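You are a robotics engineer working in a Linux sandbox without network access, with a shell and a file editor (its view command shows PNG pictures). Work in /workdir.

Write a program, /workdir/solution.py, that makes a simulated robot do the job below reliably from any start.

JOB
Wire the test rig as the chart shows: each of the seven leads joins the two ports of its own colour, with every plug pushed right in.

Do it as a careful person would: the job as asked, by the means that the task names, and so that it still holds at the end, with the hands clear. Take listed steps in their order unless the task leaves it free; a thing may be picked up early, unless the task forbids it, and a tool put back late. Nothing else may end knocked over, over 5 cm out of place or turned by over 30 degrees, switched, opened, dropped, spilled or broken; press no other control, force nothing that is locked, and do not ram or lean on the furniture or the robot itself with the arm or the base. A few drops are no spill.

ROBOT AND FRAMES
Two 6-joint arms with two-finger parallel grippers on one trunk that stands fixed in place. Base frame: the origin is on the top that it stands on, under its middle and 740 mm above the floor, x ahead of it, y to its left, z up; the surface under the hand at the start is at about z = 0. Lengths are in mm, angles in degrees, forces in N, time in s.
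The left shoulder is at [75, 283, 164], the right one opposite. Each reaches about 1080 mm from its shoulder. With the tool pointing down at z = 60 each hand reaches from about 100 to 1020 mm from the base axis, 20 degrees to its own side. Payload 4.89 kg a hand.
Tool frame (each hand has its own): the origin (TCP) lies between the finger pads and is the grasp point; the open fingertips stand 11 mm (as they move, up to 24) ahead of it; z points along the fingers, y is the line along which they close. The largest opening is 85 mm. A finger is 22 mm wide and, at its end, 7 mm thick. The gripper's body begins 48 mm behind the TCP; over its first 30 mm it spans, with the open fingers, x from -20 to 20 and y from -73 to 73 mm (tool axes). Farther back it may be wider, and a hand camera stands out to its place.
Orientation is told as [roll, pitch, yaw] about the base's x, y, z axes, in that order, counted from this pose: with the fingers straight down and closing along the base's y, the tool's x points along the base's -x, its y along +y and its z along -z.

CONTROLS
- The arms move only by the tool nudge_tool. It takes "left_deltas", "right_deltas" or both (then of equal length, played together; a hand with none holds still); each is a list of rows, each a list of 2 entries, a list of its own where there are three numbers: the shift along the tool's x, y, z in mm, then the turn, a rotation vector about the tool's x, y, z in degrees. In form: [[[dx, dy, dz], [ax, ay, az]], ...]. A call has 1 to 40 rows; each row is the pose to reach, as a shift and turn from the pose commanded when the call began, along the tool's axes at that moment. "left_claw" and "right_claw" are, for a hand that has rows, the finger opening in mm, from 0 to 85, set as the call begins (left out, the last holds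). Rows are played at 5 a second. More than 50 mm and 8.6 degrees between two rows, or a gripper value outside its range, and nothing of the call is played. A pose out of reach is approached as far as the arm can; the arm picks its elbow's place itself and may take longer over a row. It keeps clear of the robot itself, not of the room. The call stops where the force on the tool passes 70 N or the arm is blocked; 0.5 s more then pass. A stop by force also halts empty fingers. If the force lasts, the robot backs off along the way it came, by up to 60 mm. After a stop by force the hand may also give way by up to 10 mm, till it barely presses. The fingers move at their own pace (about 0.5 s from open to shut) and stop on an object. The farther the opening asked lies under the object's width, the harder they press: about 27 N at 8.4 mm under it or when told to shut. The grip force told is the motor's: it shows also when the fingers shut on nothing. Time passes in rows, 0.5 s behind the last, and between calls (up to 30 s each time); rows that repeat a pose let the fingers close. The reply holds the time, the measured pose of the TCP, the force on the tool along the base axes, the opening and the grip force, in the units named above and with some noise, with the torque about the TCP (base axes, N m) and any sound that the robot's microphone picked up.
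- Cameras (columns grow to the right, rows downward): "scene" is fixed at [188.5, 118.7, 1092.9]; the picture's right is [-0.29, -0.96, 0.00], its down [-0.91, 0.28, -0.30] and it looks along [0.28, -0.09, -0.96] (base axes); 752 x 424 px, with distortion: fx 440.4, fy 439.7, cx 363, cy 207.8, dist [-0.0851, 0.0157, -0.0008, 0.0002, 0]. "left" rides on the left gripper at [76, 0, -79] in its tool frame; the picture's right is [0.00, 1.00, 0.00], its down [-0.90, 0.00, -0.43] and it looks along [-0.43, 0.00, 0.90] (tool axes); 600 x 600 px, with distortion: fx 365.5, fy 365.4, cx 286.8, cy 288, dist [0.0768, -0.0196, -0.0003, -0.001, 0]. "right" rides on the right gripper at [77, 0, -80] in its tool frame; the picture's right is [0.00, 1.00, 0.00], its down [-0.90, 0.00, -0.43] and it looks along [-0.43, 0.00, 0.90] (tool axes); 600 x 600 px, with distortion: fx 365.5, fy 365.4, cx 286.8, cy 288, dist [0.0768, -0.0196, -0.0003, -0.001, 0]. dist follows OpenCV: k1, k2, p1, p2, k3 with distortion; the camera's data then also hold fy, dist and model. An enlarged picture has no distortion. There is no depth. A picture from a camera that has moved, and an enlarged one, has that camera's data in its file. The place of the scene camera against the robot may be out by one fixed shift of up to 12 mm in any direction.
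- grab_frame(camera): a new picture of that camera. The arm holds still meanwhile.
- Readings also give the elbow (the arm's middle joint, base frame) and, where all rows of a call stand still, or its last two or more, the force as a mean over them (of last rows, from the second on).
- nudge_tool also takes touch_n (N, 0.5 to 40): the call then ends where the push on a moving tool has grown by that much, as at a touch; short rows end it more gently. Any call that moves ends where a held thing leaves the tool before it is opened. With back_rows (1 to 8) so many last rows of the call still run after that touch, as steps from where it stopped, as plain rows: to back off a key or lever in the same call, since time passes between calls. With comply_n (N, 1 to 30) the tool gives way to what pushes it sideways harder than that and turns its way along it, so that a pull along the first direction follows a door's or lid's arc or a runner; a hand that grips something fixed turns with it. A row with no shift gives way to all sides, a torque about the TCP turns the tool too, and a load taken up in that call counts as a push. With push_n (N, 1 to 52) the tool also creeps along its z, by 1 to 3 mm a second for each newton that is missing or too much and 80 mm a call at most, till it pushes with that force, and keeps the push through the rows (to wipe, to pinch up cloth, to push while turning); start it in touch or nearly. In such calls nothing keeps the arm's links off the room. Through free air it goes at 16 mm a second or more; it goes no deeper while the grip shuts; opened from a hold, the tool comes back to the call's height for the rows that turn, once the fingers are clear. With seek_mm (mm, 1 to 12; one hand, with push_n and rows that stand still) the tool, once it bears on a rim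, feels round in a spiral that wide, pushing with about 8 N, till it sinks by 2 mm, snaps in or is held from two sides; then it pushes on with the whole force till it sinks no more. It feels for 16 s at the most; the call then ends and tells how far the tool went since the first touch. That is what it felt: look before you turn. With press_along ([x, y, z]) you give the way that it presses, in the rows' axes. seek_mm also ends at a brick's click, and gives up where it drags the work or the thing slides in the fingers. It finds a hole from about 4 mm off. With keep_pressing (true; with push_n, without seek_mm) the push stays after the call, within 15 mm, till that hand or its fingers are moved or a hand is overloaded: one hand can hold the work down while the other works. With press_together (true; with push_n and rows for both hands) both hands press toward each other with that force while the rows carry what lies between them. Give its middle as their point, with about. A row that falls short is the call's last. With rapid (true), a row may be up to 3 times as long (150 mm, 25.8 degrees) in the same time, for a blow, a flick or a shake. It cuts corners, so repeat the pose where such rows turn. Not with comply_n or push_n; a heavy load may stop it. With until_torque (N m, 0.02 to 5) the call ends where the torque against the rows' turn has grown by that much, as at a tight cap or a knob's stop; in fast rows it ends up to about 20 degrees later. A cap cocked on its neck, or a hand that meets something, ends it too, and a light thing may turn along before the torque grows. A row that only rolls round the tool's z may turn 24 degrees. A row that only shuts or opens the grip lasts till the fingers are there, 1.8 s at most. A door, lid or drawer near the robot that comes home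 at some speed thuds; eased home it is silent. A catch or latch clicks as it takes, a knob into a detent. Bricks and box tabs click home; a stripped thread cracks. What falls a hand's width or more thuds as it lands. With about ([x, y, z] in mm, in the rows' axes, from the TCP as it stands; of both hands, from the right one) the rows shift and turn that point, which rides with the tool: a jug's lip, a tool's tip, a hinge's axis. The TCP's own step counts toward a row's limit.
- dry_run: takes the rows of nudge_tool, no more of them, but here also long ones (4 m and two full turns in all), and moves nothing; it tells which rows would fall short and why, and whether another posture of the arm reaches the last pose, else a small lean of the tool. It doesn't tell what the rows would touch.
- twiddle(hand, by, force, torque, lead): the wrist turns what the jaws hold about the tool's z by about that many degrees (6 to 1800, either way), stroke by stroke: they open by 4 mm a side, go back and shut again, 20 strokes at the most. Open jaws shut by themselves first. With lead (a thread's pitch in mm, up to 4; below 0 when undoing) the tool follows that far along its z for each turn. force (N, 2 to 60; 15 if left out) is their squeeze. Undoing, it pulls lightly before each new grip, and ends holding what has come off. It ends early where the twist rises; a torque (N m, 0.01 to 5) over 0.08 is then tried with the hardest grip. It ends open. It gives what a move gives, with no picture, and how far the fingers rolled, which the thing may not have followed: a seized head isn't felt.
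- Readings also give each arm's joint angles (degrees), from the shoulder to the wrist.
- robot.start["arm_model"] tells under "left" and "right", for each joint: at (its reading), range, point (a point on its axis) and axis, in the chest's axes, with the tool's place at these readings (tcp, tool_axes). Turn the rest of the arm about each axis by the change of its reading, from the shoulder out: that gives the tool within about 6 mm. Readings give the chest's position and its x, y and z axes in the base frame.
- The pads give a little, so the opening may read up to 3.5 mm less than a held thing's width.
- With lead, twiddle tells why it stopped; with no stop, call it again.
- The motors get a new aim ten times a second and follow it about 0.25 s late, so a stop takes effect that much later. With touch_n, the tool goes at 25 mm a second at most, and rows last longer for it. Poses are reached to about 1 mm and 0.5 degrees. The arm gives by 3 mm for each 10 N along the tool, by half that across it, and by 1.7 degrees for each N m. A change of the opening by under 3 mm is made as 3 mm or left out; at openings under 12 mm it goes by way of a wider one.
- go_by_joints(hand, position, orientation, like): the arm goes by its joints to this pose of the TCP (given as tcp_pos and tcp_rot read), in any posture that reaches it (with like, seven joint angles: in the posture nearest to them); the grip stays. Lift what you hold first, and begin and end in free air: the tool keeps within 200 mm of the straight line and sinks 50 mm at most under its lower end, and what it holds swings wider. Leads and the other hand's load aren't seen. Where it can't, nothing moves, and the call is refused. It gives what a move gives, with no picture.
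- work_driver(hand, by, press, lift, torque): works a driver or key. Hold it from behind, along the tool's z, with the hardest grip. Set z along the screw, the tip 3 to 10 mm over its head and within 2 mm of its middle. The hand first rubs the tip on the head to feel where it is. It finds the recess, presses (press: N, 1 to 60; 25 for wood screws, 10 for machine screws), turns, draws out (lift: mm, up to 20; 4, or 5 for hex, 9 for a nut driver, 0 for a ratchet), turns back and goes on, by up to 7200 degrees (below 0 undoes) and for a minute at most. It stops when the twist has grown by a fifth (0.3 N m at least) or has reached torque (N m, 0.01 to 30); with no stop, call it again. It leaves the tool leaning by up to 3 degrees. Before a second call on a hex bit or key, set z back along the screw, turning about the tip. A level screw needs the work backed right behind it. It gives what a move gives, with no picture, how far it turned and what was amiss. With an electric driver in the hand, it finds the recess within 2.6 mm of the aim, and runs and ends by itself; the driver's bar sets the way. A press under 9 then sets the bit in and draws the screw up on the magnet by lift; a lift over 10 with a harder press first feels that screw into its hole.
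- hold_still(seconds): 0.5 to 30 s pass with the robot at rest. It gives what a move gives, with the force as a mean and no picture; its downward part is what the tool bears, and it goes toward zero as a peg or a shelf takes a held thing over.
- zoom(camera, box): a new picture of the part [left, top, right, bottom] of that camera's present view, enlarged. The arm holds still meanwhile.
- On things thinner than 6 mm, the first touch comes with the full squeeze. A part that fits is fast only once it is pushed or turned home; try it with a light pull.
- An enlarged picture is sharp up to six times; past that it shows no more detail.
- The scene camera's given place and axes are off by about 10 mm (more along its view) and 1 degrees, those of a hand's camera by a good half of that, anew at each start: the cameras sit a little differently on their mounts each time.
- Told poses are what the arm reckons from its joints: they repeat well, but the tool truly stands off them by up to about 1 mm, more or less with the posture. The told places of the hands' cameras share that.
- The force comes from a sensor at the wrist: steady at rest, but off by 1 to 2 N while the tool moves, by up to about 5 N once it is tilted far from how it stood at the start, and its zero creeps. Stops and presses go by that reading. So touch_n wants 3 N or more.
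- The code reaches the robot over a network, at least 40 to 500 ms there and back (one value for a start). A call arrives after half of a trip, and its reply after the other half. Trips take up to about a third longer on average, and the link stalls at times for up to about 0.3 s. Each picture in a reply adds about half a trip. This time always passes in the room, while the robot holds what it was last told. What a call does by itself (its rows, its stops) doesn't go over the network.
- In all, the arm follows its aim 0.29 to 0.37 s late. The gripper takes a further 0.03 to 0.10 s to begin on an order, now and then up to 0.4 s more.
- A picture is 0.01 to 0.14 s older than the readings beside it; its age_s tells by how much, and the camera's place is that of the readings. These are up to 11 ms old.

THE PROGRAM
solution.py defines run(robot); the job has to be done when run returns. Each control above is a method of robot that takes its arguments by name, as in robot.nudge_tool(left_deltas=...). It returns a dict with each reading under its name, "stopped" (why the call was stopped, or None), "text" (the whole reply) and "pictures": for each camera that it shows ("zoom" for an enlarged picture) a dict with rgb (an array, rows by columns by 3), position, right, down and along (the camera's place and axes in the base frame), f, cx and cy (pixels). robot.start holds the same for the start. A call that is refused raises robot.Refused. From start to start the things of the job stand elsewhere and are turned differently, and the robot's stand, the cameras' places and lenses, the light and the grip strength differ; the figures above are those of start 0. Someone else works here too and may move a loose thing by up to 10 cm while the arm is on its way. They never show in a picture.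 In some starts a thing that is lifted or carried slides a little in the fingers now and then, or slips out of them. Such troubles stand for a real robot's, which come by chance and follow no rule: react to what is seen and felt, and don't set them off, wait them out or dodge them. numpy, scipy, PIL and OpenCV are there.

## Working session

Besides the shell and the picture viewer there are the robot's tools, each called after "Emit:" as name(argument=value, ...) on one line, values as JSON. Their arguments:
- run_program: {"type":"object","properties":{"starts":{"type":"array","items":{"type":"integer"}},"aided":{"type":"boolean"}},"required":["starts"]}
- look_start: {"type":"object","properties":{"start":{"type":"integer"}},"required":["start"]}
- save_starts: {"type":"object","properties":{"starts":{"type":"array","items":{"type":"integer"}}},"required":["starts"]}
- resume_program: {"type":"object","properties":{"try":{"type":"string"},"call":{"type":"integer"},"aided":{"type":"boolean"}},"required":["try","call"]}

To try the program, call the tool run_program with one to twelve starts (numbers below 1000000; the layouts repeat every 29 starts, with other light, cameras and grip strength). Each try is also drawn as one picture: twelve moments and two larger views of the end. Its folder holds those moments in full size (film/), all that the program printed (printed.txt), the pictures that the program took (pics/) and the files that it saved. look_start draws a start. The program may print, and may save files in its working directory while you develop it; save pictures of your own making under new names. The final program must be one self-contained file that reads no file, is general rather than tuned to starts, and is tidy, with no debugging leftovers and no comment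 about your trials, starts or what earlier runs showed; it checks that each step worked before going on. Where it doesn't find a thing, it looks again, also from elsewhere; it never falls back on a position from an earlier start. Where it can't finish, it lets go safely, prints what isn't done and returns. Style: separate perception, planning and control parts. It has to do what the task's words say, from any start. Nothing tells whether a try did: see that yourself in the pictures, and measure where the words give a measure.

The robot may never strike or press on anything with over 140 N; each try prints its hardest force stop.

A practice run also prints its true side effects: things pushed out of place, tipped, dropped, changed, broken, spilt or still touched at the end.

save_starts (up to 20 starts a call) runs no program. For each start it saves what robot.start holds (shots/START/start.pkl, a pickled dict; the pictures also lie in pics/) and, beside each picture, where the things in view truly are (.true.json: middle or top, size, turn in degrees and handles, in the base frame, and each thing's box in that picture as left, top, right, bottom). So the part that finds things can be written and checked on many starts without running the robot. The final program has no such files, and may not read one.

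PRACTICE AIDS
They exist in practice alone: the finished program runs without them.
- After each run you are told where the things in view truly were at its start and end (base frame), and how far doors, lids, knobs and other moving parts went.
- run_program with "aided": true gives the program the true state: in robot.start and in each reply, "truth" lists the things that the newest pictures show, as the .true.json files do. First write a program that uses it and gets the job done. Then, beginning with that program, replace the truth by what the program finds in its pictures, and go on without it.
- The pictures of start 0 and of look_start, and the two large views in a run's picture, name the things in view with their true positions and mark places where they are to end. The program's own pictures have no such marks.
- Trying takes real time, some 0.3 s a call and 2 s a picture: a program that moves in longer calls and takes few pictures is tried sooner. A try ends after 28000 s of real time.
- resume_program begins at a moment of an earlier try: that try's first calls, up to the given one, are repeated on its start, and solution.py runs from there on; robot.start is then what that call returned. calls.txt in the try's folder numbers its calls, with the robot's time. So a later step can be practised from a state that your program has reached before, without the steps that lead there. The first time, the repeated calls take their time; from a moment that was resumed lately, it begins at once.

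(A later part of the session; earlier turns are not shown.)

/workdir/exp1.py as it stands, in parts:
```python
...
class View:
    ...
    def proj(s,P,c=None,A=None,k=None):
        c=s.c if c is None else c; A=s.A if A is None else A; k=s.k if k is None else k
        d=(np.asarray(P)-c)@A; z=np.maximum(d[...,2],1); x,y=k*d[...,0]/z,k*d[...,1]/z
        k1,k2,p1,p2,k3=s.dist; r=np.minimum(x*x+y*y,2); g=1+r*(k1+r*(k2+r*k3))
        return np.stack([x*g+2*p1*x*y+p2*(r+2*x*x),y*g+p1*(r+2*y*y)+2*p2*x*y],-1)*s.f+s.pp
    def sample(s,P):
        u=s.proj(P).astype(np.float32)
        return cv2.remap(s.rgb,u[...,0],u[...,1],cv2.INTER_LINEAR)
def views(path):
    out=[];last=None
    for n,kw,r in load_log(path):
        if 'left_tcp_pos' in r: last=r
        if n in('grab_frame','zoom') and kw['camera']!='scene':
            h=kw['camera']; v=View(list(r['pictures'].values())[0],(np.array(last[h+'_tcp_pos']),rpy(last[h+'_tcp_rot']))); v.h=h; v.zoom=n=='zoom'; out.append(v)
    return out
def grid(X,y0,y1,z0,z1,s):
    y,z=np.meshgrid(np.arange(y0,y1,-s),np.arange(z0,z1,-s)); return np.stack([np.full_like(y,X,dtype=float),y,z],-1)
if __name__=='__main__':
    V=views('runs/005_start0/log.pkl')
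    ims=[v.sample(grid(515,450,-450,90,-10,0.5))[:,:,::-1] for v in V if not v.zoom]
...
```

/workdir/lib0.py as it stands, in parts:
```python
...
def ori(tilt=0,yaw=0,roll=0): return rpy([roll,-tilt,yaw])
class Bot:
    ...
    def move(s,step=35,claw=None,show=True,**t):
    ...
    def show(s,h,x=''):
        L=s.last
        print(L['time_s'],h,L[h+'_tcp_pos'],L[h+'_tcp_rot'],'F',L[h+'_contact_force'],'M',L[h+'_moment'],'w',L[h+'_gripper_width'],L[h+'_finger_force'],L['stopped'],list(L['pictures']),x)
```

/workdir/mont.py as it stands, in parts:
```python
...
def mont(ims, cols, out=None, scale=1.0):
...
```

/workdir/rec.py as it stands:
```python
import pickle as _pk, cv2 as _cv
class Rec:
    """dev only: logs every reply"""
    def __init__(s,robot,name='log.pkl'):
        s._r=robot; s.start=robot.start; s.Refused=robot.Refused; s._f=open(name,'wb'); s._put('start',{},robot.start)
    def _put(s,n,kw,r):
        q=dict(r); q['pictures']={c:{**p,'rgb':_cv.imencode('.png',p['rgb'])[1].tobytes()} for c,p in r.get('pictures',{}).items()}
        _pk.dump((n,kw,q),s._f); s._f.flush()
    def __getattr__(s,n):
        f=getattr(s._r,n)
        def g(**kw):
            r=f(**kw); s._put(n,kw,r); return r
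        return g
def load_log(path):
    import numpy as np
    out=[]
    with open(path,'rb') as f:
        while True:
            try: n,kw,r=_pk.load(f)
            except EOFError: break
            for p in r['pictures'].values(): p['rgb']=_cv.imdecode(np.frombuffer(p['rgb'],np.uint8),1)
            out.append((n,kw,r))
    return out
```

View /workdir/v/a.png

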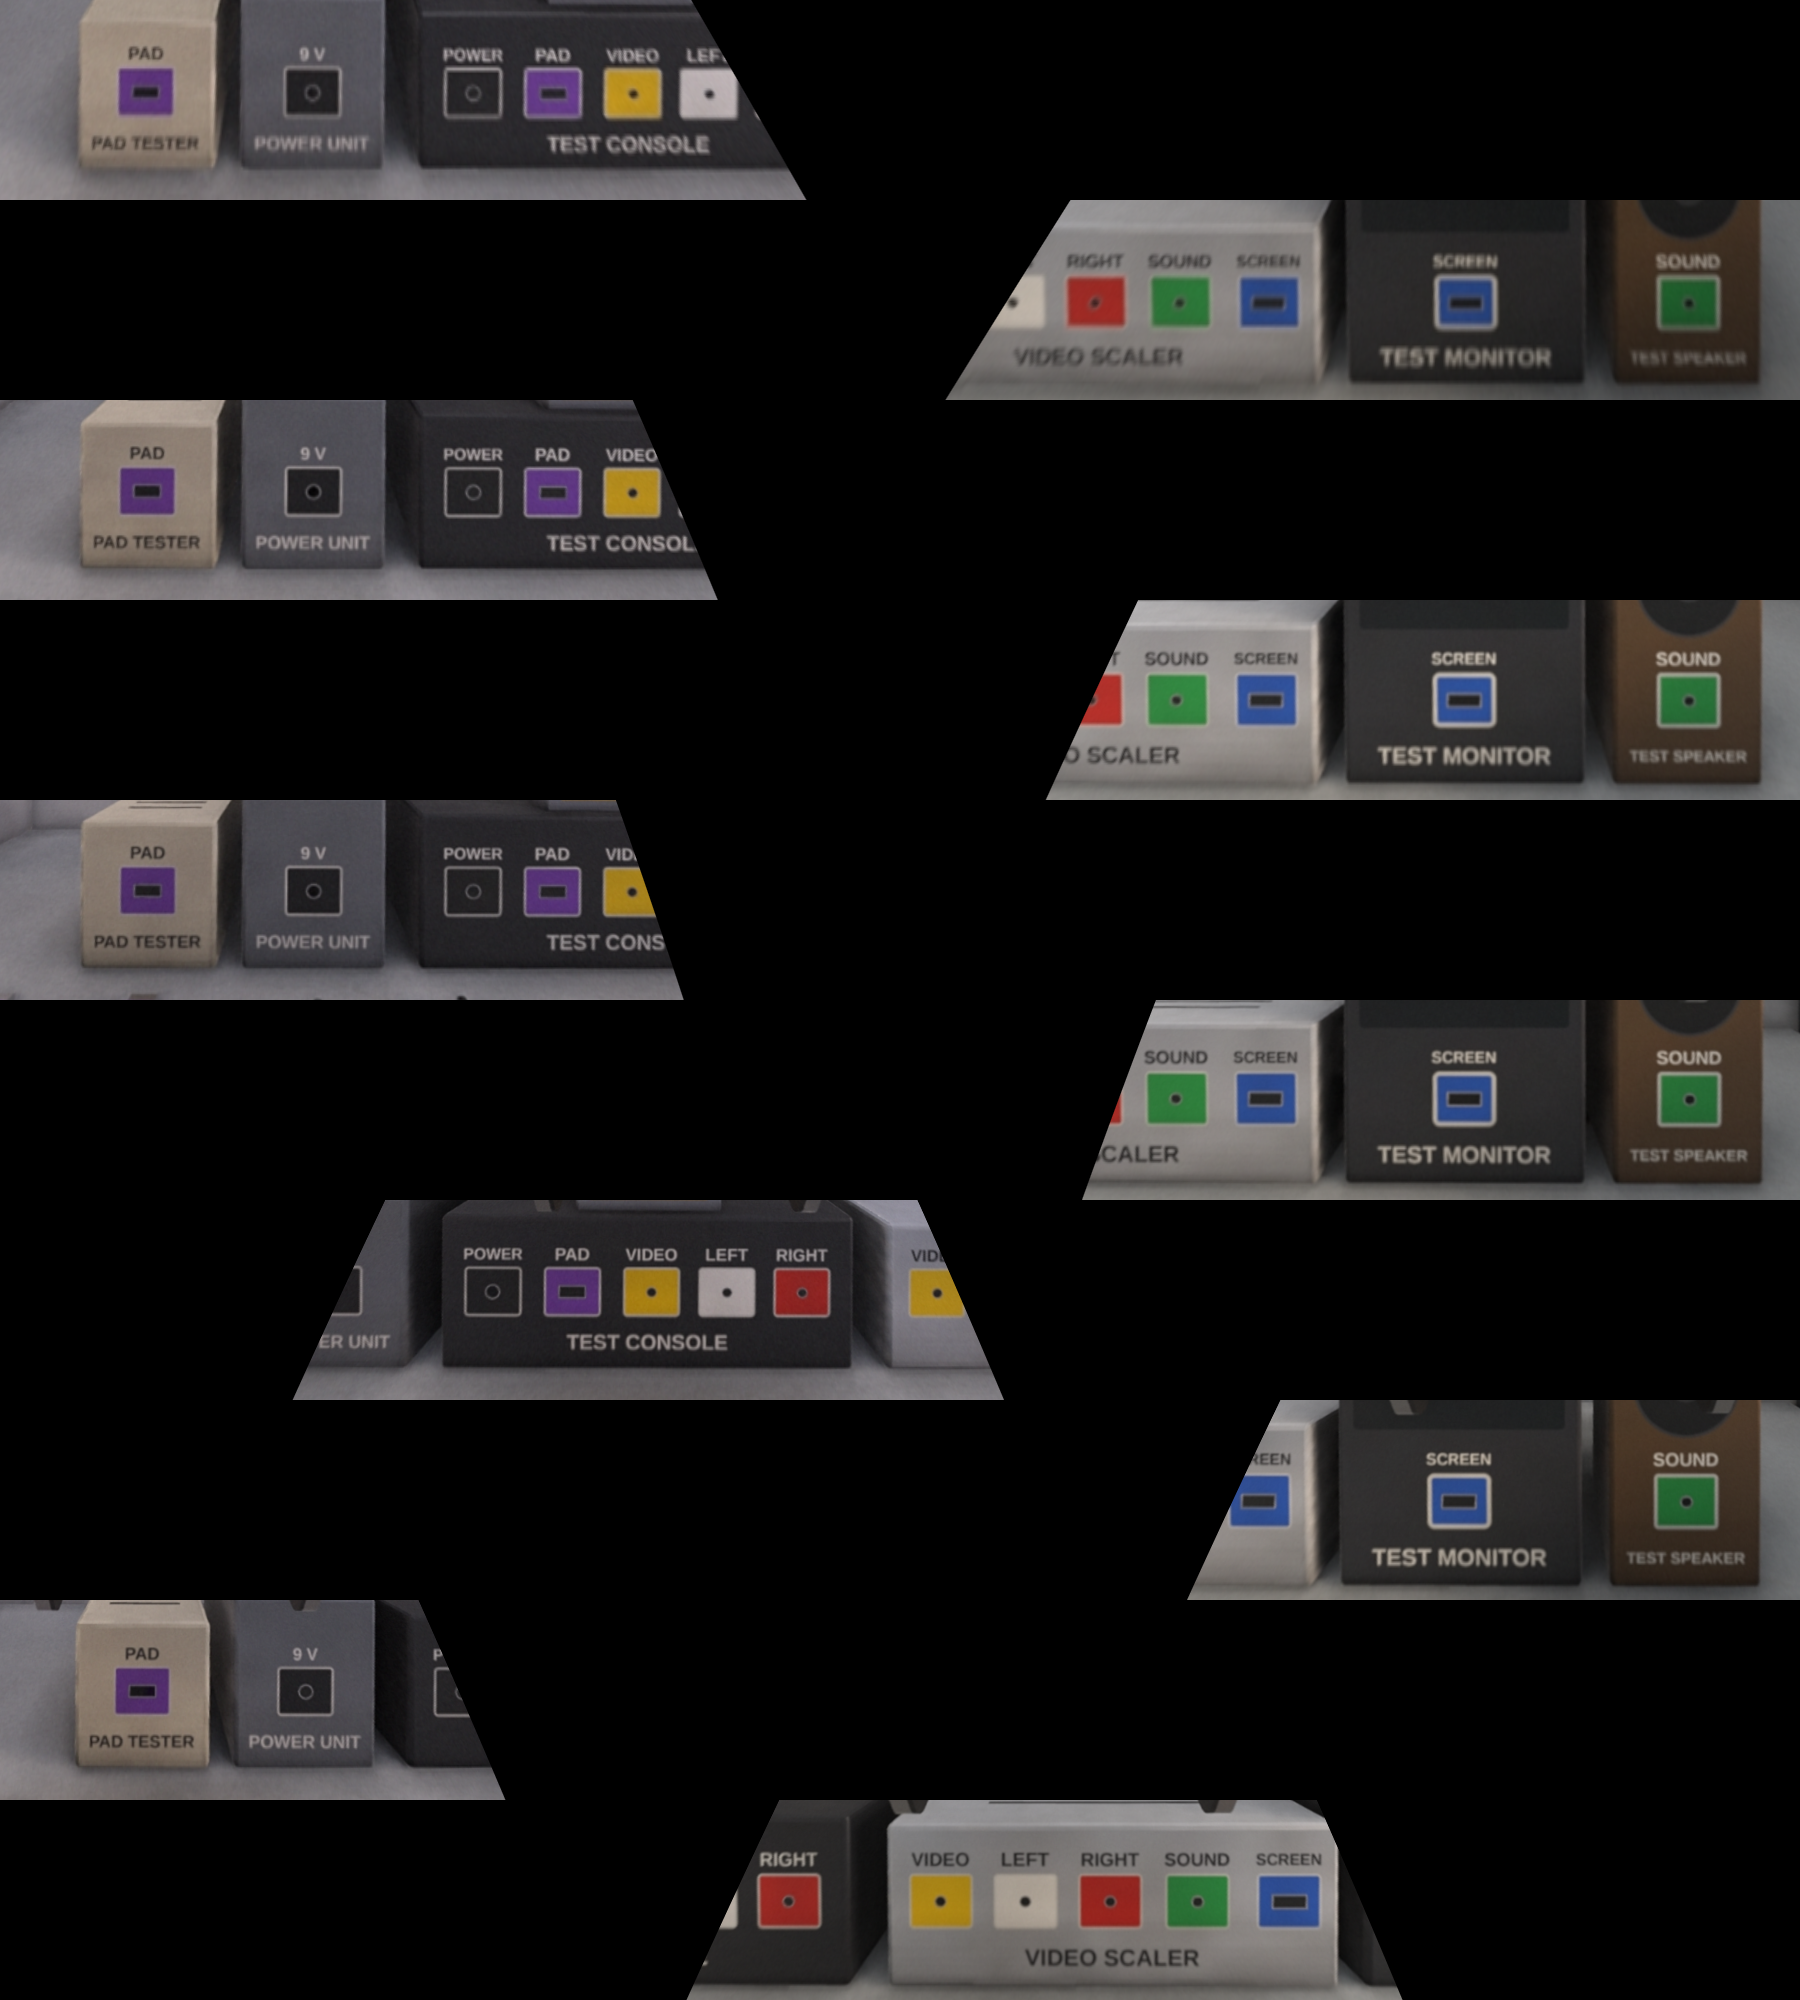

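```bash
cd /workdir; cat > exp2.py <<'E'
from exp1 import *
from scipy.optimize import least_squares
from scipy import ndimage as ndi
def frames(v,X,y0=520,y1=-520,z0=110,z1=-40,s=0.5,scales=(0.85,0.92,1,1.08,1.17)):
    G=grid(X,y0,y1,z0,z1,s); u=v.proj(G); H,W=v.rgb.shape[:2]
    ok=(u[...,0]>1)&(u[...,0]<W-2)&(u[...,1]>1)&(u[...,1]<H-2)
    im=np.sqrt(cv2.GaussianBlur(v.sample(G).astype(np.float32),(0,0),1.0))
    gx=np.linalg.norm(cv2.Sobel(im,-1,1,0),axis=2); gz=np.linalg.norm(cv2.Sobel(im,-1,0,1),axis=2)
    ok=cv2.erode(ok.astype(np.uint8),np.ones((7,7)))>0
    gx*=ok; gz*=ok
    best=np.zeros(gx.shape); bs=np.zeros(gx.shape)
    g=np.hypot(gx,gz)
    for k in scales:
        a,b=int(round(14*k/s)),int(round(12*k/s))
        ex=cv2.erode(cv2.dilate(np.maximum(gx-gz,0),np.ones((1,5))),np.ones((int(1.3*b)|1,1))); ez=cv2.erode(cv2.dilate(np.maximum(gz-gx,0),np.ones((5,1))),np.ones((1,int(1.3*a)|1)))
        sides=np.minimum(np.minimum(np.roll(ex,a,1),np.roll(ex,-a,1)),np.minimum(np.roll(ez,b,0),np.roll(ez,-b,0)))
        hole=cv2.blur(g,(int(8/s)|1,int(8/s)|1))
        sc=np.minimum(sides,hole*2)
        sc=cv2.GaussianBlur(sc,(0,0),1.5)
        bs[sc>best]=k; best=np.maximum(best,sc)
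    pk=(best==ndi.maximum_filter(best,int(24/s)))&(best>0.3)
    return [(G[i,j],best[i,j],bs[i,j]) for i,j in zip(*np.nonzero(pk))]
def centre(v,P,half=(17,14.5),s=0.2):
    P=np.array(P,float)
    for it in range(3):
        y,z=np.meshgrid(np.arange(-round(half[0]/s),round(half[0]/s)+1)*s,np.arange(-round(half[1]/s),round(half[1]/s)+1)*s)
        im=v.sample(P+np.stack([0*y,y,z],-1)).astype(np.float32)
        im=cv2.GaussianBlur(im,(0,0),1)-cv2.GaussianBlur(im,(0,0),8)
        m=15 if it==0 else 4
        r=cv2.matchTemplate(im,im[::-1,::-1][m:-m,m:-m].copy(),cv2.TM_CCOEFF_NORMED)
        i,j=np.unravel_index(r[1:-1,1:-1].argmax(),(2*m-1,2*m-1)); i+=1;j+=1
        sub=lambda a,b,c:np.clip(0.5*(a-c)/min(a-2*b+c,-1e-9),-1,1)
        P[1]+=(j-m+sub(*r[i,j-1:j+2]))*s/2; P[2]+=(i-m+sub(*r[i-1:i+2,j]))*s/2
    return P,r.max()
if __name__=='__main__':
    V=views('runs/005_start0/log.pkl')
    obs=[];t0=time.time()
    for n,v in enumerate(V):
        out=[]
        for P,sc,k in frames(v,515):
            Q,q=centre(v,P); out.append('%.0f,%.0f:%.1f/%.2f/%.2f'%(Q[1],Q[2],sc,k,q))
            if q>0.8: obs.append((n,Q,v.proj(Q)))
        print(n,v.h,v.zoom,*out)
    print(time.time()-t0)
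    import pickle; pickle.dump(obs,open('v/obs.pkl','wb'))
E
python3 exp2.py
```

```text
0 left False 294,44:10.2/0.92/0.94 377,44:6.1/0.92/0.93 214,44:9.1/0.92/0.85 174,44:10.5/1.08/0.91 134,44:11.0/1.08/0.95
1 left True 377,44:10.3/0.92/0.92 294,44:18.9/0.92/0.94 214,44:17.5/1.00/0.97
2 right False -98,39:7.4/1.00/0.94 -140,39:6.8/1.00/0.95 -184,39:7.5/1.00/0.95 -283,39:10.2/1.17/0.96 -394,39:6.3/1.08/0.93
3 right True -283,39:16.4/1.08/0.91 -394,39:13.1/1.08/0.95
4 left False 377,45:8.7/0.92/0.98 294,44:16.6/0.92/0.98 214,44:13.3/1.00/0.99 174,44:12.1/1.08/0.97 134,44:10.4/1.00/0.96
5 left True 377,45:9.5/0.92/0.96 294,45:20.9/0.92/0.97
6 right False -138,40:10.0/1.00/0.95 -183,40:10.0/1.00/0.94 -282,40:14.7/1.17/0.98 -394,40:10.9/1.08/0.97
7 right True -282,40:17.6/1.08/0.93
8 left False 376,45:8.4/0.92/0.97 293,45:15.7/0.92/0.98 214,44:12.9/1.00/0.99 174,44:11.5/1.08/0.98
9 left True 294,45:20.5/0.92/0.98 376,45:0.5/0.92/0.63
10 right False -138,41:10.2/1.00/0.94 -183,41:10.6/1.00/0.95 -282,41:15.1/1.17/0.98 -394,41:12.1/1.08/0.97
11 right True -282,41:16.5/1.08/0.97
12 left False 378,45:7.9/0.92/0.95 295,45:13.3/0.92/0.97 216,45:13.4/1.00/0.98 177,45:11.7/1.00/0.98
13 left True 378,45:10.0/0.92/0.93 295,45:18.0/0.92/0.95
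14 right False -184,39:10.1/1.00/0.94 -285,39:15.8/1.17/0.96 -399,39:8.8/1.08/0.94
15 right True -398,40:13.7/1.08/0.93 -284,39:17.7/1.08/0.92
16 left False 374,43:7.7/0.92/0.96 291,43:13.0/0.92/0.96 171,42:10.7/1.08/0.95 131,42:10.4/1.08/0.94 211,42:10.4/1.00/0.95 93,42:11.8/1.08/0.92 56,42:3.9/0.92/0.79
17 left True 291,43:16.2/0.92/0.94 211,43:15.9/1.00/0.95
18 right False -52,42:2.4/1.08/0.92 -94,42:6.6/1.00/0.94 -136,41:6.8/1.00/0.92 -181,41:8.5/1.00/0.91 -280,40:13.0/1.17/0.95 -392,40:12.3/1.08/0.97
19 right True -279,41:16.0/1.08/0.92
20 left False 374,44:7.1/0.92/0.95 291,44:11.7/0.92/0.97 211,43:13.8/1.00/0.97 172,43:12.4/1.08/0.97 132,43:13.9/1.08/0.98
21 left True 291,44:16.9/0.92/0.95 211,43:18.0/1.00/0.97
22 right False -286,40:14.0/1.17/0.95 -399,41:7.8/1.17/0.93 -141,40:9.3/1.00/0.96 -186,40:9.8/1.00/0.96
23 right True -186,40:12.3/1.00/0.94 -286,41:17.3/1.08/0.91
24 left False 375,45:8.0/0.92/0.96 291,45:14.5/0.92/0.97 211,45:12.1/1.00/0.97 172,45:12.0/1.08/0.96 132,44:12.5/1.08/0.95 94,44:13.4/1.08/0.94 57,44:7.0/1.08/0.95
25 left True 291,45:17.6/0.92/0.96 212,45:16.9/1.00/0.97 172,45:13.7/1.00/0.95
26 right False -14,40:3.8/1.00/0.88 -55,40:3.1/1.08/0.92 -97,40:7.8/1.00/0.93 -139,39:7.7/1.00/0.92 -183,39:8.4/1.00/0.91 -282,39:14.2/1.17/0.96
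27 right True -183,39:11.8/1.00/0.85 -282,39:16.5/1.08/0.93
28 left False 374,45:7.8/0.92/0.94 291,44:9.4/0.92/0.96 171,44:10.4/1.08/0.95 132,44:12.1/1.08/0.96 94,44:13.3/1.08/0.94 211,44:9.4/1.00/0.95
29 left True 291,45:16.3/0.92/0.93 211,44:16.3/1.00/0.95 172,44:12.9/1.00/0.92
30 right False -56,37:3.1/1.08/0.91 -98,37:7.4/1.00/0.94 -140,37:6.6/1.00/0.93 -185,37:6.9/1.00/0.89 -285,37:11.1/1.17/0.93 -397,37:7.2/1.17/0.93
31 right True -185,37:11.6/1.00/0.79 -284,37:14.0/1.08/0.89
32 left False 152,100:0.9/0.85/0.45 287,44:13.6/0.92/0.97 208,44:13.6/1.00/0.99 169,44:11.8/1.08/0.97 129,44:14.2/1.00/0.98 92,44:15.1/1.00/0.97
33 left True 208,44:16.0/1.00/0.98 169,44:13.1/1.00/0.97
34 right False -17,40:8.1/1.00/0.91 -58,40:3.8/1.08/0.96 -101,40:11.2/1.00/0.96 -144,40:9.5/1.08/0.96 -190,39:9.8/1.08/0.97
35 right True -101,40:13.4/1.08/0.95 -144,40:12.5/1.08/0.95 -190,40:12.3/1.08/0.96
36 left False 204,45:15.1/1.00/0.98 164,44:12.1/1.08/0.99 124,44:14.0/1.00/0.98 87,44:14.7/1.00/0.99 49,44:11.1/1.00/0.98
37 left True 164,45:13.8/1.00/0.98 125,44:16.8/1.00/0.99 87,44:16.4/1.00/0.98
38 right False -279,40:13.8/1.08/0.97 -393,39:12.4/1.08/0.96
39 right True -279,40:16.0/1.08/0.93 -393,37:2.0/1.08/0.45
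40 left False 379,45:9.4/0.92/0.98 297,45:13.7/0.92/0.97
41 left True 379,45:10.7/0.92/0.96
42 right False 56,40:12.1/1.17/0.96 -20,40:8.1/1.00/0.95 -62,39:3.6/1.17/0.98 -105,40:11.6/1.08/0.98 -149,39:9.9/1.08/0.97 -194,39:10.3/1.08/0.96
43 right True -20,40:10.9/1.08/0.94 -62,40:3.9/1.08/0.98 -105,40:13.8/1.08/0.97
44 left False 379,45:9.3/0.92/0.96 298,44:13.8/0.92/0.97
45 left True 380,45:11.4/0.92/0.97
46 right False 136,40:14.9/1.17/0.93 94,40:16.0/1.17/0.95 52,40:12.1/1.08/0.98 -25,39:8.0/1.00/0.97 -67,39:3.7/1.17/0.98 -110,39:11.9/1.08/0.97
47 right True 52,40:14.9/1.08/0.96 -25,40:10.8/1.08/0.96
48 right False -281,43:13.4/1.08/0.95 -392,43:9.9/1.08/0.96
16.734787464141846
```

```bash
cd /workdir; cat > exp3.py <<'E'
from exp2 import *
import pickle
V=views('runs/005_start0/log.pkl'); obs=pickle.load(open('v/obs.pkl','rb'))
Y0=np.array([377,293,212,172,132,93,53,-19,-58,-100,-141,-186,-282,-395.])
Am=np.array([[0,1,0],[-.9028,0,-.4301],[-.4301,0,.9028]]).T
for h in('left','right'):
  for mode in('cam','tcp'):
   for usef in (0,1):
    O=[(V[n],np.abs(Y0-Q[1]).argmin(),u) for n,Q,u in obs if V[n].h==h]
    ids=sorted({o[1] for o in O})
    def res(x):
        out=[]
        for v,i,u in O:
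            if mode=='cam': c,A=v.c0,v.A0
            else: c,A=v.tool[0]+v.tool[1]@[77,0,-80],v.tool[1]@Am
            P=x[8:].reshape(-1,3)[ids.index(i)]
            c2=c+A@x[:3]
            d=np.linalg.norm(P-c2)
            out.append((v.proj(P,c2,A@Rot.from_rotvec(x[3:6],degrees=True).as_matrix(),1+usef*x[6]/100)-u+ (x[7]*(-1 if v.zoom else 0)))*d/v.f[0])
        return np.r_[np.ravel(out),x[6:8]*1e-3]
    x0=np.r_[np.zeros(8),np.ravel([[515,Y0[i],40] for i in ids])]
    r=least_squares(res,x0)
    e=r.fun[:-2].reshape(-1,2); cov=np.linalg.inv(r.jac.T@r.jac)*e.var()
    print(h,mode,r.x[:8],'sd',np.sqrt(np.diag(cov))[:7],'rms',e.std(0))
    if mode=='cam': print(r.x[8:].reshape(-1,3).T)
    if mode=='cam' and usef:
        print(np.array([np.r_[np.mean([ee for ee,o in zip(e,O) if o[0] is v],0)] for v in V if any(o[0] is v for o in O)]).T)
E
python3 exp3.py
```

```text
left cam [  5.85  -5.   -14.64   0.04  -0.37  -0.14  -0.    -0.43] sd [  0.16   0.19   0.11   0.03   0.03   0.02 149.16] rms [0.14 0.16]
[[509.97 510.27 510.4  510.51 510.65 510.8  510.73]
 [384.49 297.49 213.41 171.37 129.3   89.06  49.13]
 [ 41.93  41.74  41.51  41.4   41.3   41.09  41.11]]
left cam [  5.92  -5.09 -15.14   0.03  -0.38  -0.13   0.24  -0.43] sd [0.17 0.2  0.39 0.03 0.03 0.02 0.18] rms [0.14 0.15]
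[[510.06 510.28 510.4  510.52 510.68 510.84 510.82]
 [384.47 297.46 213.41 171.36 129.29  89.03  49.07]
 [ 41.83  41.7   41.47  41.35  41.22  41.01  41.01]]
[[-0.13 -0.04  0.07  0.05  0.09  0.01 -0.25 -0.11 -0.05  0.13 -0.2  -0.21  0.01  0.14  0.2   0.16  0.18 -0.02 -0.06 -0.1   0.19  0.17 -0.1  -0.1 ]
 [-0.05 -0.01  0.05 -0.08  0.09  0.18  0.02  0.14  0.23  0.13 -0.08 -0.05  0.12  0.09 -0.29 -0.19  0.17  0.08 -0.05 -0.1  -0.27 -0.19 -0.17 -0.19]]
left tcp [  5.98  -5.25 -13.88   0.02  -0.38  -0.21   0.    -0.33] sd [  0.19   0.22   0.12   0.03   0.03   0.02 170.03] rms [0.17 0.17]
left tcp [  5.92  -5.18 -13.51   0.02  -0.36  -0.22  -0.18  -0.33] sd [0.19 0.23 0.44 0.03 0.03 0.02 0.21] rms [0.17 0.17]
right cam [ 0.78  0.68  5.29  0.55  0.39 -0.08  0.   -0.36] sd [  0.14   0.18   0.1    0.03   0.02   0.01 132.32] rms [0.13 0.14]
[[ 1196.    2811.76   509.75   509.26   509.16   509.56   509.48   509.47   509.6    509.78]
 [  712.84  1444.48    50.98   -21.31   -61.29  -101.36  -142.44  -185.44  -280.37  -387.52]
 [ -435.88 -1560.92    41.71    41.98    41.96    41.86    41.9     41.92    41.97    41.92]]
right cam [ 0.64  0.52  4.43  0.53  0.43 -0.08  0.44 -0.38] sd [0.15 0.18 0.27 0.03 0.02 0.01 0.13] rms [0.12 0.13]
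[[1243.66  402.8   509.55  509.25  509.16  509.55  509.45  509.43  509.58  509.91]
 [ 751.67   28.47   50.98  -21.25  -61.24 -101.33 -142.41 -185.4  -280.31 -387.44]
 [-468.83  115.87   41.72   41.87   41.84   41.75   41.8    41.84   41.86   41.7 ]]
[[ 0.14  0.11 -0.13 -0.07  0.09  0.12  0.08  0.15  0.08  0.1  -0.17 -0.1  -0.13 -0.13  0.01  0.05  0.06  0.06 -0.25 -0.26  0.07  0.12 -0.08 -0.06  0.05]
 [-0.13 -0.11  0.06  0.11  0.13  0.16 -0.28 -0.27  0.01  0.07 -0.19 -0.19  0.17  0.19  0.16  0.11 -0.02  0.02  0.1   0.11 -0.01 -0.02 -0.   -0.08 -0.12]]
right tcp [-0.74  1.94  4.67  0.74  0.4  -0.1  -0.   -0.26] sd [  0.32   0.39   0.21   0.06   0.05   0.03 296.81] rms [0.35 0.24]
right tcp [-1.    1.65  3.05  0.7   0.49 -0.1   0.83 -0.3 ] sd [0.33 0.4  0.62 0.06 0.05 0.03 0.3 ] rms [0.34 0.23]/workdir/exp3.py:24: RuntimeWarning: invalid value encountered in sqrt
  print(h,mode,r.x[:8],'sd',np.sqrt(np.diag(cov))[:7],'rms',e.std(0))
```

```bash
cd /workdir; cat > lib1.py <<'E'
import cv2
CAL={'left':[5.85,-5.,-14.64,0.04,-0.37,-0.14],'right':[0.78,0.68,5.29,0.55,0.39,-0.08]}
PY=dict(pur0=384.5,bla0=297.5,bla1=213.4,pur1=171.4,yel0=129.3,whi0=89.1,red0=49.1,yel1=-21.3,whi1=-61.3,red1=-101.4,gre0=-142.4,blu0=-185.4,blu1=-280.4,gre1=-387.5)
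def campose(p,h):
    A=np.array([p['right'],p['down'],p['along']]).T
    return np.array(p['position'])+A@CAL[h][:3],A@Rot.from_rotvec(CAL[h][3:],degrees=True).as_matrix()
def zoom_at(b,h,P,half,pic=None):
    pic=pic or b.r.grab_frame(camera=h)['pictures'][h]
    c,A=campose(pic,h); d=(np.array(P)-c)@A; u=d[:2]/d[2]*365.5+[286.8,288]
    u=np.clip(u,half,600-half)
    return b.r.zoom(camera=h,box=[int(u[0]-half),int(u[1]-half),int(u[0]+half),int(u[1]+half)])
def go(b,h,p,R,claw=None,**kw):
    b.move(**{h:(p,R)},claw=claw,show=False,**kw); b.move(**{h:(p,R)},show=False); b.show(h)
E
cat lib0.py rec.py lib1.py > solution.py; cat >> solution.py <<'E'
def run(robot):
    robot=Rec(robot)
    b=Bot(robot)
    P={'pur':[463,443,5],'bla':[458,296,5],'yel':[397,160,6],'blu':[382,-194,6],'gre':[440,-322,5]}
    for k,p in P.items():
        h='left' if p[1]>0 else 'right'
        b.move(**{h:([p[0]+76,p[1],190],ori(-5))},show=False)
        zoom_at(b,h,p,50)
    b.move(right=([380,-300,200],ori(0)),left=([400,300,200],ori(0)))
    h='left'
    for w,t in((0,0),(12,0),(25,0),(40,0),(25,15),(25,25)):
        go(b,h,[400,335,36],ori(t),claw=w)
        b.move(left=([400,335,15],ori(t)),touch_n=4,step=2); print(b.last['text'].split('\n')[0])
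        b.last=robot.hold_still(seconds=0.5); b.show(h)
    go(b,h,[400,335,80],ori(15))
    ax=np.array([np.cos(np.radians(-16)),np.sin(np.radians(-16)),0])
    R=ori(15,-16); g=np.array([397,160,0])-ax*9
    go(b,h,g+[0,0,70],R,claw=26); zoom_at(b,h,[397,160,6],80)
    go(b,h,g+[0,0,32],R); zoom_at(b,h,[397,160,6],80)
    b.move(left=(g+[0,0,15],R),touch_n=4,step=2)
E
```

```text
(no output)
```

Emit:
run_program(starts=[0])

```text
start 0: the program ran to its end; ended at 61 s after 51 calls; force stops 0; side effects: none; picture: runs/006_start0/film.png
truly, at the start (base frame, mm): purple rig lead middle [346.0, 410.0, 2.0]; purple rig plug middle [463.0, 443.0, 5.0], turned -90.0 degrees; purple rig plug middle [462.0, 377.0, 5.0], turned -90.0 degrees; black rig lead middle [342.0, 260.0, 3.0]; black rig plug middle [458.0, 296.0, 5.0], turned -88.0 degrees; black rig plug middle [460.0, 230.0, 5.0], turned -88.0 degrees; yellow rig lead middle [275.0, 161.0, 3.0]; yellow rig plug middle [397.0, 160.0, 6.0], turned -106.0 degrees; yellow rig plug middle [378.0, 96.0, 6.0], turned -106.0 degrees; white rig lead middle [336.0, 21.0, 3.0]; white rig plug middle [458.0, 26.0, 6.0], turned -103.0 degrees; white rig plug middle [442.0, -39.0, 6.0], turned -103.0 degrees; red rig lead middle [229.0, -114.0, 3.0]; red rig plug middle [339.0, -61.0, 6.0], turned -80.0 degrees; red rig plug middle [350.0, -126.0, 6.0], turned -80.0 degrees; blue rig lead middle [262.0, -222.0, 4.0]
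truly, at the end (base frame, mm): purple rig lead middle [346.0, 410.0, 2.0]; purple rig plug middle [463.0, 443.0, 5.0], turned -90.0 degrees; purple rig plug middle [462.0, 377.0, 5.0], turned -90.0 degrees; black rig lead middle [342.0, 260.0, 3.0]; black rig plug middle [458.0, 296.0, 5.0], turned -88.0 degrees; black rig plug middle [460.0, 230.0, 5.0], turned -88.0 degrees; yellow rig lead middle [275.0, 161.0, 3.0]; yellow rig plug middle [397.0, 160.0, 6.0], turned -106.0 degrees; yellow rig plug middle [378.0, 96.0, 6.0], turned -106.0 degrees; white rig lead middle [336.0, 21.0, 3.0]; white rig plug middle [458.0, 26.0, 6.0], turned -103.0 degrees; white rig plug middle [442.0, -39.0, 6.0], turned -103.0 degrees; red rig lead middle [229.0, -114.0, 3.0]; red rig plug middle [339.0, -61.0, 6.0], turned -80.0 degrees; red rig plug middle [350.0, -126.0, 6.0], turned -80.0 degrees; blue rig lead middle [262.0, -222.0, 4.0]
 0.01] w 12.1 0.0 None [] 
29.7 left [400.3, 335.6, 36.7] [0.0, 0.0, -0.1] F [-0.1, 0.0, -0.2] M [0.02, -0.02, -0.01] w 24.8 0.1 None [] 
32.1 left [400.1, 335.7, 23.8] [0.0, 0.0, -0.1] F [-0.2, 0.4, 0.6] M [-0.05, -0.06, 0.0] w 24.8 0.0 stopped in row 8 (left hand): the force on the tool changed by as much as was asked; the commanded pose now lies on the row's line, as far along as the tool got [] 1.7s
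time_s: 32.1
33.3 left [400.1, 335.7, 23.8] [0.0, 0.0, -0.1] F [-0.3, 0.3, 0.3] M [-0.04, -0.05, 0.01] w 24.8 0.1 None [] 
36.0 left [400.0, 334.6, 36.1] [0.0, 0.0, -0.1] F [-0.1, 0.6, 0.0] M [-0.09, -0.02, 0.0] w 40.0 0.1 None [] 
38.5 left [400.0, 335.2, 22.1] [0.0, 0.1, 0.4] F [0.2, 0.8, 0.9] M [-0.1, -0.02, 0.0] w 40.0 0.0 stopped in row 9 (left hand): the force on the tool changed by as much as was asked; the commanded pose now lies on the row's line, as far along as the tool got [] 1.8s
time_s: 38.5
39.7 left [400.0, 335.2, 22.1] [0.0, 0.1, 0.4] F [0.0, 0.8, 0.7] M [-0.1, 0.0, 0.02] w 40.0 0.2 None [] 
42.2 left [400.0, 334.9, 36.2] [-0.1, -14.9, -0.1] F [-0.7, 0.1, -0.5] M [-0.01, -0.13, -0.03] w 25.2 0.1 None [] 
44.4 left [399.8, 335.0, 25.7] [-0.1, -14.9, -0.1] F [-0.7, -0.2, 0.4] M [0.03, -0.12, 0.01] w 25.2 0.2 stopped in row 7 (left hand): the force on the tool changed by as much as was asked; the commanded pose now lies on the row's line, as far along as the tool got [] 1.5s
time_s: 44.4
45.6 left [399.9, 335.0, 25.8] [-0.1, -14.9, -0.1] F [-0.7, -0.1, 0.2] M [0.02, -0.11, 0.01] w 25.2 0.1 None [] 
47.8 left [399.9, 334.7, 31.1] [0.3, -20.7, -0.2] F [-0.5, 0.1, -0.5] M [-0.02, -0.12, 0.0] w 25.2 0.1 None [] 
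49.0 left [399.9, 334.7, 31.1] [0.3, -20.7, -0.2] F [-0.6, 0.0, -0.6] M [0.01, -0.13, 0.0] w 25.2 0.1 None [] 0.8s
time_s: 49.0
50.3 left [399.9, 334.7, 31.1] [0.3, -20.7, -0.2] F [-0.4, 0.2, -0.6] M [-0.03, -0.11, 0.0] w 25.2 0.1 None [] 
52.5 left [399.8, 334.8, 80.3] [0.1, -14.9, -0.2] F [-0.4, 0.4, -0.2] M [-0.04, -0.07, -0.03] w 25.2 0.2 None [] 
55.5 left [388.6, 162.8, 70.5] [0.1, -15.0, -16.4] F [-0.4, 0.3, -0.2] M [-0.04, -0.1, -0.01] w 25.2 0.1 None [] 
58.4 left [388.4, 162.1, 31.2] [0.1, -15.0, -15.9] F [-0.6, 0.3, 0.3] M [-0.04, -0.1, 0.0] w 25.2 0.0 None [] 
61.0 left [388.2, 162.2, 25.8] [-0.4, -15.0, -15.7] F [-0.8, 0.0, 0.2] M [0.0, -0.11, 0.04] w 25.2 0.2 stopped in row 5 (left hand): the force on the tool changed by as much as was asked; the commanded pose now lies on the row's line, as far along as the tool got [] 1.1s
```

```bash
cd /workdir; cut -c1-200 runs/006_start0/printed.txt | head -12; cat > exp4.py <<'E'
from exp1 import *
from lib1 import CAL
def cal(V):
    for v in V:
        v.c=v.c0+v.A0@CAL[v.h][:3]; v.A=v.A0@Rot.from_rotvec(CAL[v.h][3:],degrees=True).as_matrix()
        if v.zoom: v.pp=v.pp+ (v.f[0]/365.5-1)*0.5
    return V
def top(v,c,yaw,z,s=0.1,L=32,W=16):
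    a=np.array([np.cos(np.radians(yaw)),np.sin(np.radians(yaw)),0]); n=np.array([-a[1],a[0],0])
    i,j=np.meshgrid(np.arange(-L,L,s),np.arange(W,-W,-s))
    im=v.sample(np.array([c[0],c[1],z])+i[...,None]*a+j[...,None]*n)[:,:,::-1].copy()
    return im
if __name__=='__main__':
    V=[v for v in cal(views('runs/006_start0/log.pkl')) if v.zoom]
    P=[([463,443],0,4.5),([458,296],2,5),([397,160],-16,5.5),([382,-194],1,5),([445,-322],-30,4.5)]
    ims=[]
    for v,(c,yaw,z) in zip(V,P):
        im=top(v,c,yaw,z,0.08)
        for k in range(-30,31,5): cv2.line(im,(int((32+k)/.08),0),(int((32+k)/.08),12 if k else 400),(0,0,255),1)
        for k in range(-15,16,5): cv2.line(im,(0,int((16+k)/.08)),(12 if k else 800,int((16+k)/.08)),(0,0,255),1)
        ims.append(im)
    ims.append(mont([v.rgb[:,:,::-1] for v in V[-2:]],2,None,2/3))
    mont(ims,2,'v/a.png')
E
python3 exp4.py
```

```text
14.9 right [379.8, -299.3, 199.2] [-0.3, -0.1, 0.0] F [0.2, -0.1, 0.1] M [0.01, 0.03, -0.01] w 85.2 0.0 None [] 1.4s
14.9 left [399.6, 300.4, 199.8] [-0.1, 0.4, -0.1] F [0.2, 0.3, -0.2] M [-0.04, 0.0, -0.01] w 85.2 0.0 None [] 1.4s
17.7 left [400.3, 335.6, 35.9] [0.0, -0.1, 0.4] F [-0.2, 0.1, 0.3] M [-0.02, -0.04, 0.0] w 0.0 19.9 None [] 
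20.2 left [399.6, 334.6, 23.7] [0.0, 0.0, -0.1] F [0.4, 0.0, 0.8] M [-0.02, 0.03, 0.02] w 0.0 19.9 stopped in row 9 (left hand): the force on the tool changed by as much as was asked; the commanded po
time_s: 20.2
21.4 left [399.6, 334.7, 23.7] [0.0, 0.0, -0.1] F [0.2, -0.1, 0.5] M [0.01, 0.05, 0.01] w 0.0 19.9 None [] 
23.4 left [400.1, 336.1, 36.0] [0.0, 0.0, -0.1] F [0.0, -0.2, -0.3] M [0.02, -0.01, -0.01] w 12.1 0.2 None [] 
25.8 left [400.0, 334.7, 24.3] [0.0, 0.1, -0.1] F [0.0, 0.4, 1.2] M [-0.05, -0.07, 0.01] w 12.1 0.1 stopped in row 8 (left hand): the force on the tool changed by as much as was asked; the commanded p
time_s: 25.8
27.0 left [399.9, 334.7, 24.3] [0.0, 0.0, 0.4] F [-0.6, 0.2, 0.5] M [-0.04, -0.07, 0.01] w 12.1 0.0 None [] 
29.7 left [400.3, 335.6, 36.7] [0.0, 0.0, -0.1] F [-0.1, 0.0, -0.2] M [0.02, -0.02, -0.01] w 24.8 0.1 None [] 
32.1 left [400.1, 335.7, 23.8] [0.0, 0.0, -0.1] F [-0.2, 0.4, 0.6] M [-0.05, -0.06, 0.0] w 24.8 0.0 stopped in row 8 (left hand): the force on the tool changed by as much as was asked; the commanded p
```

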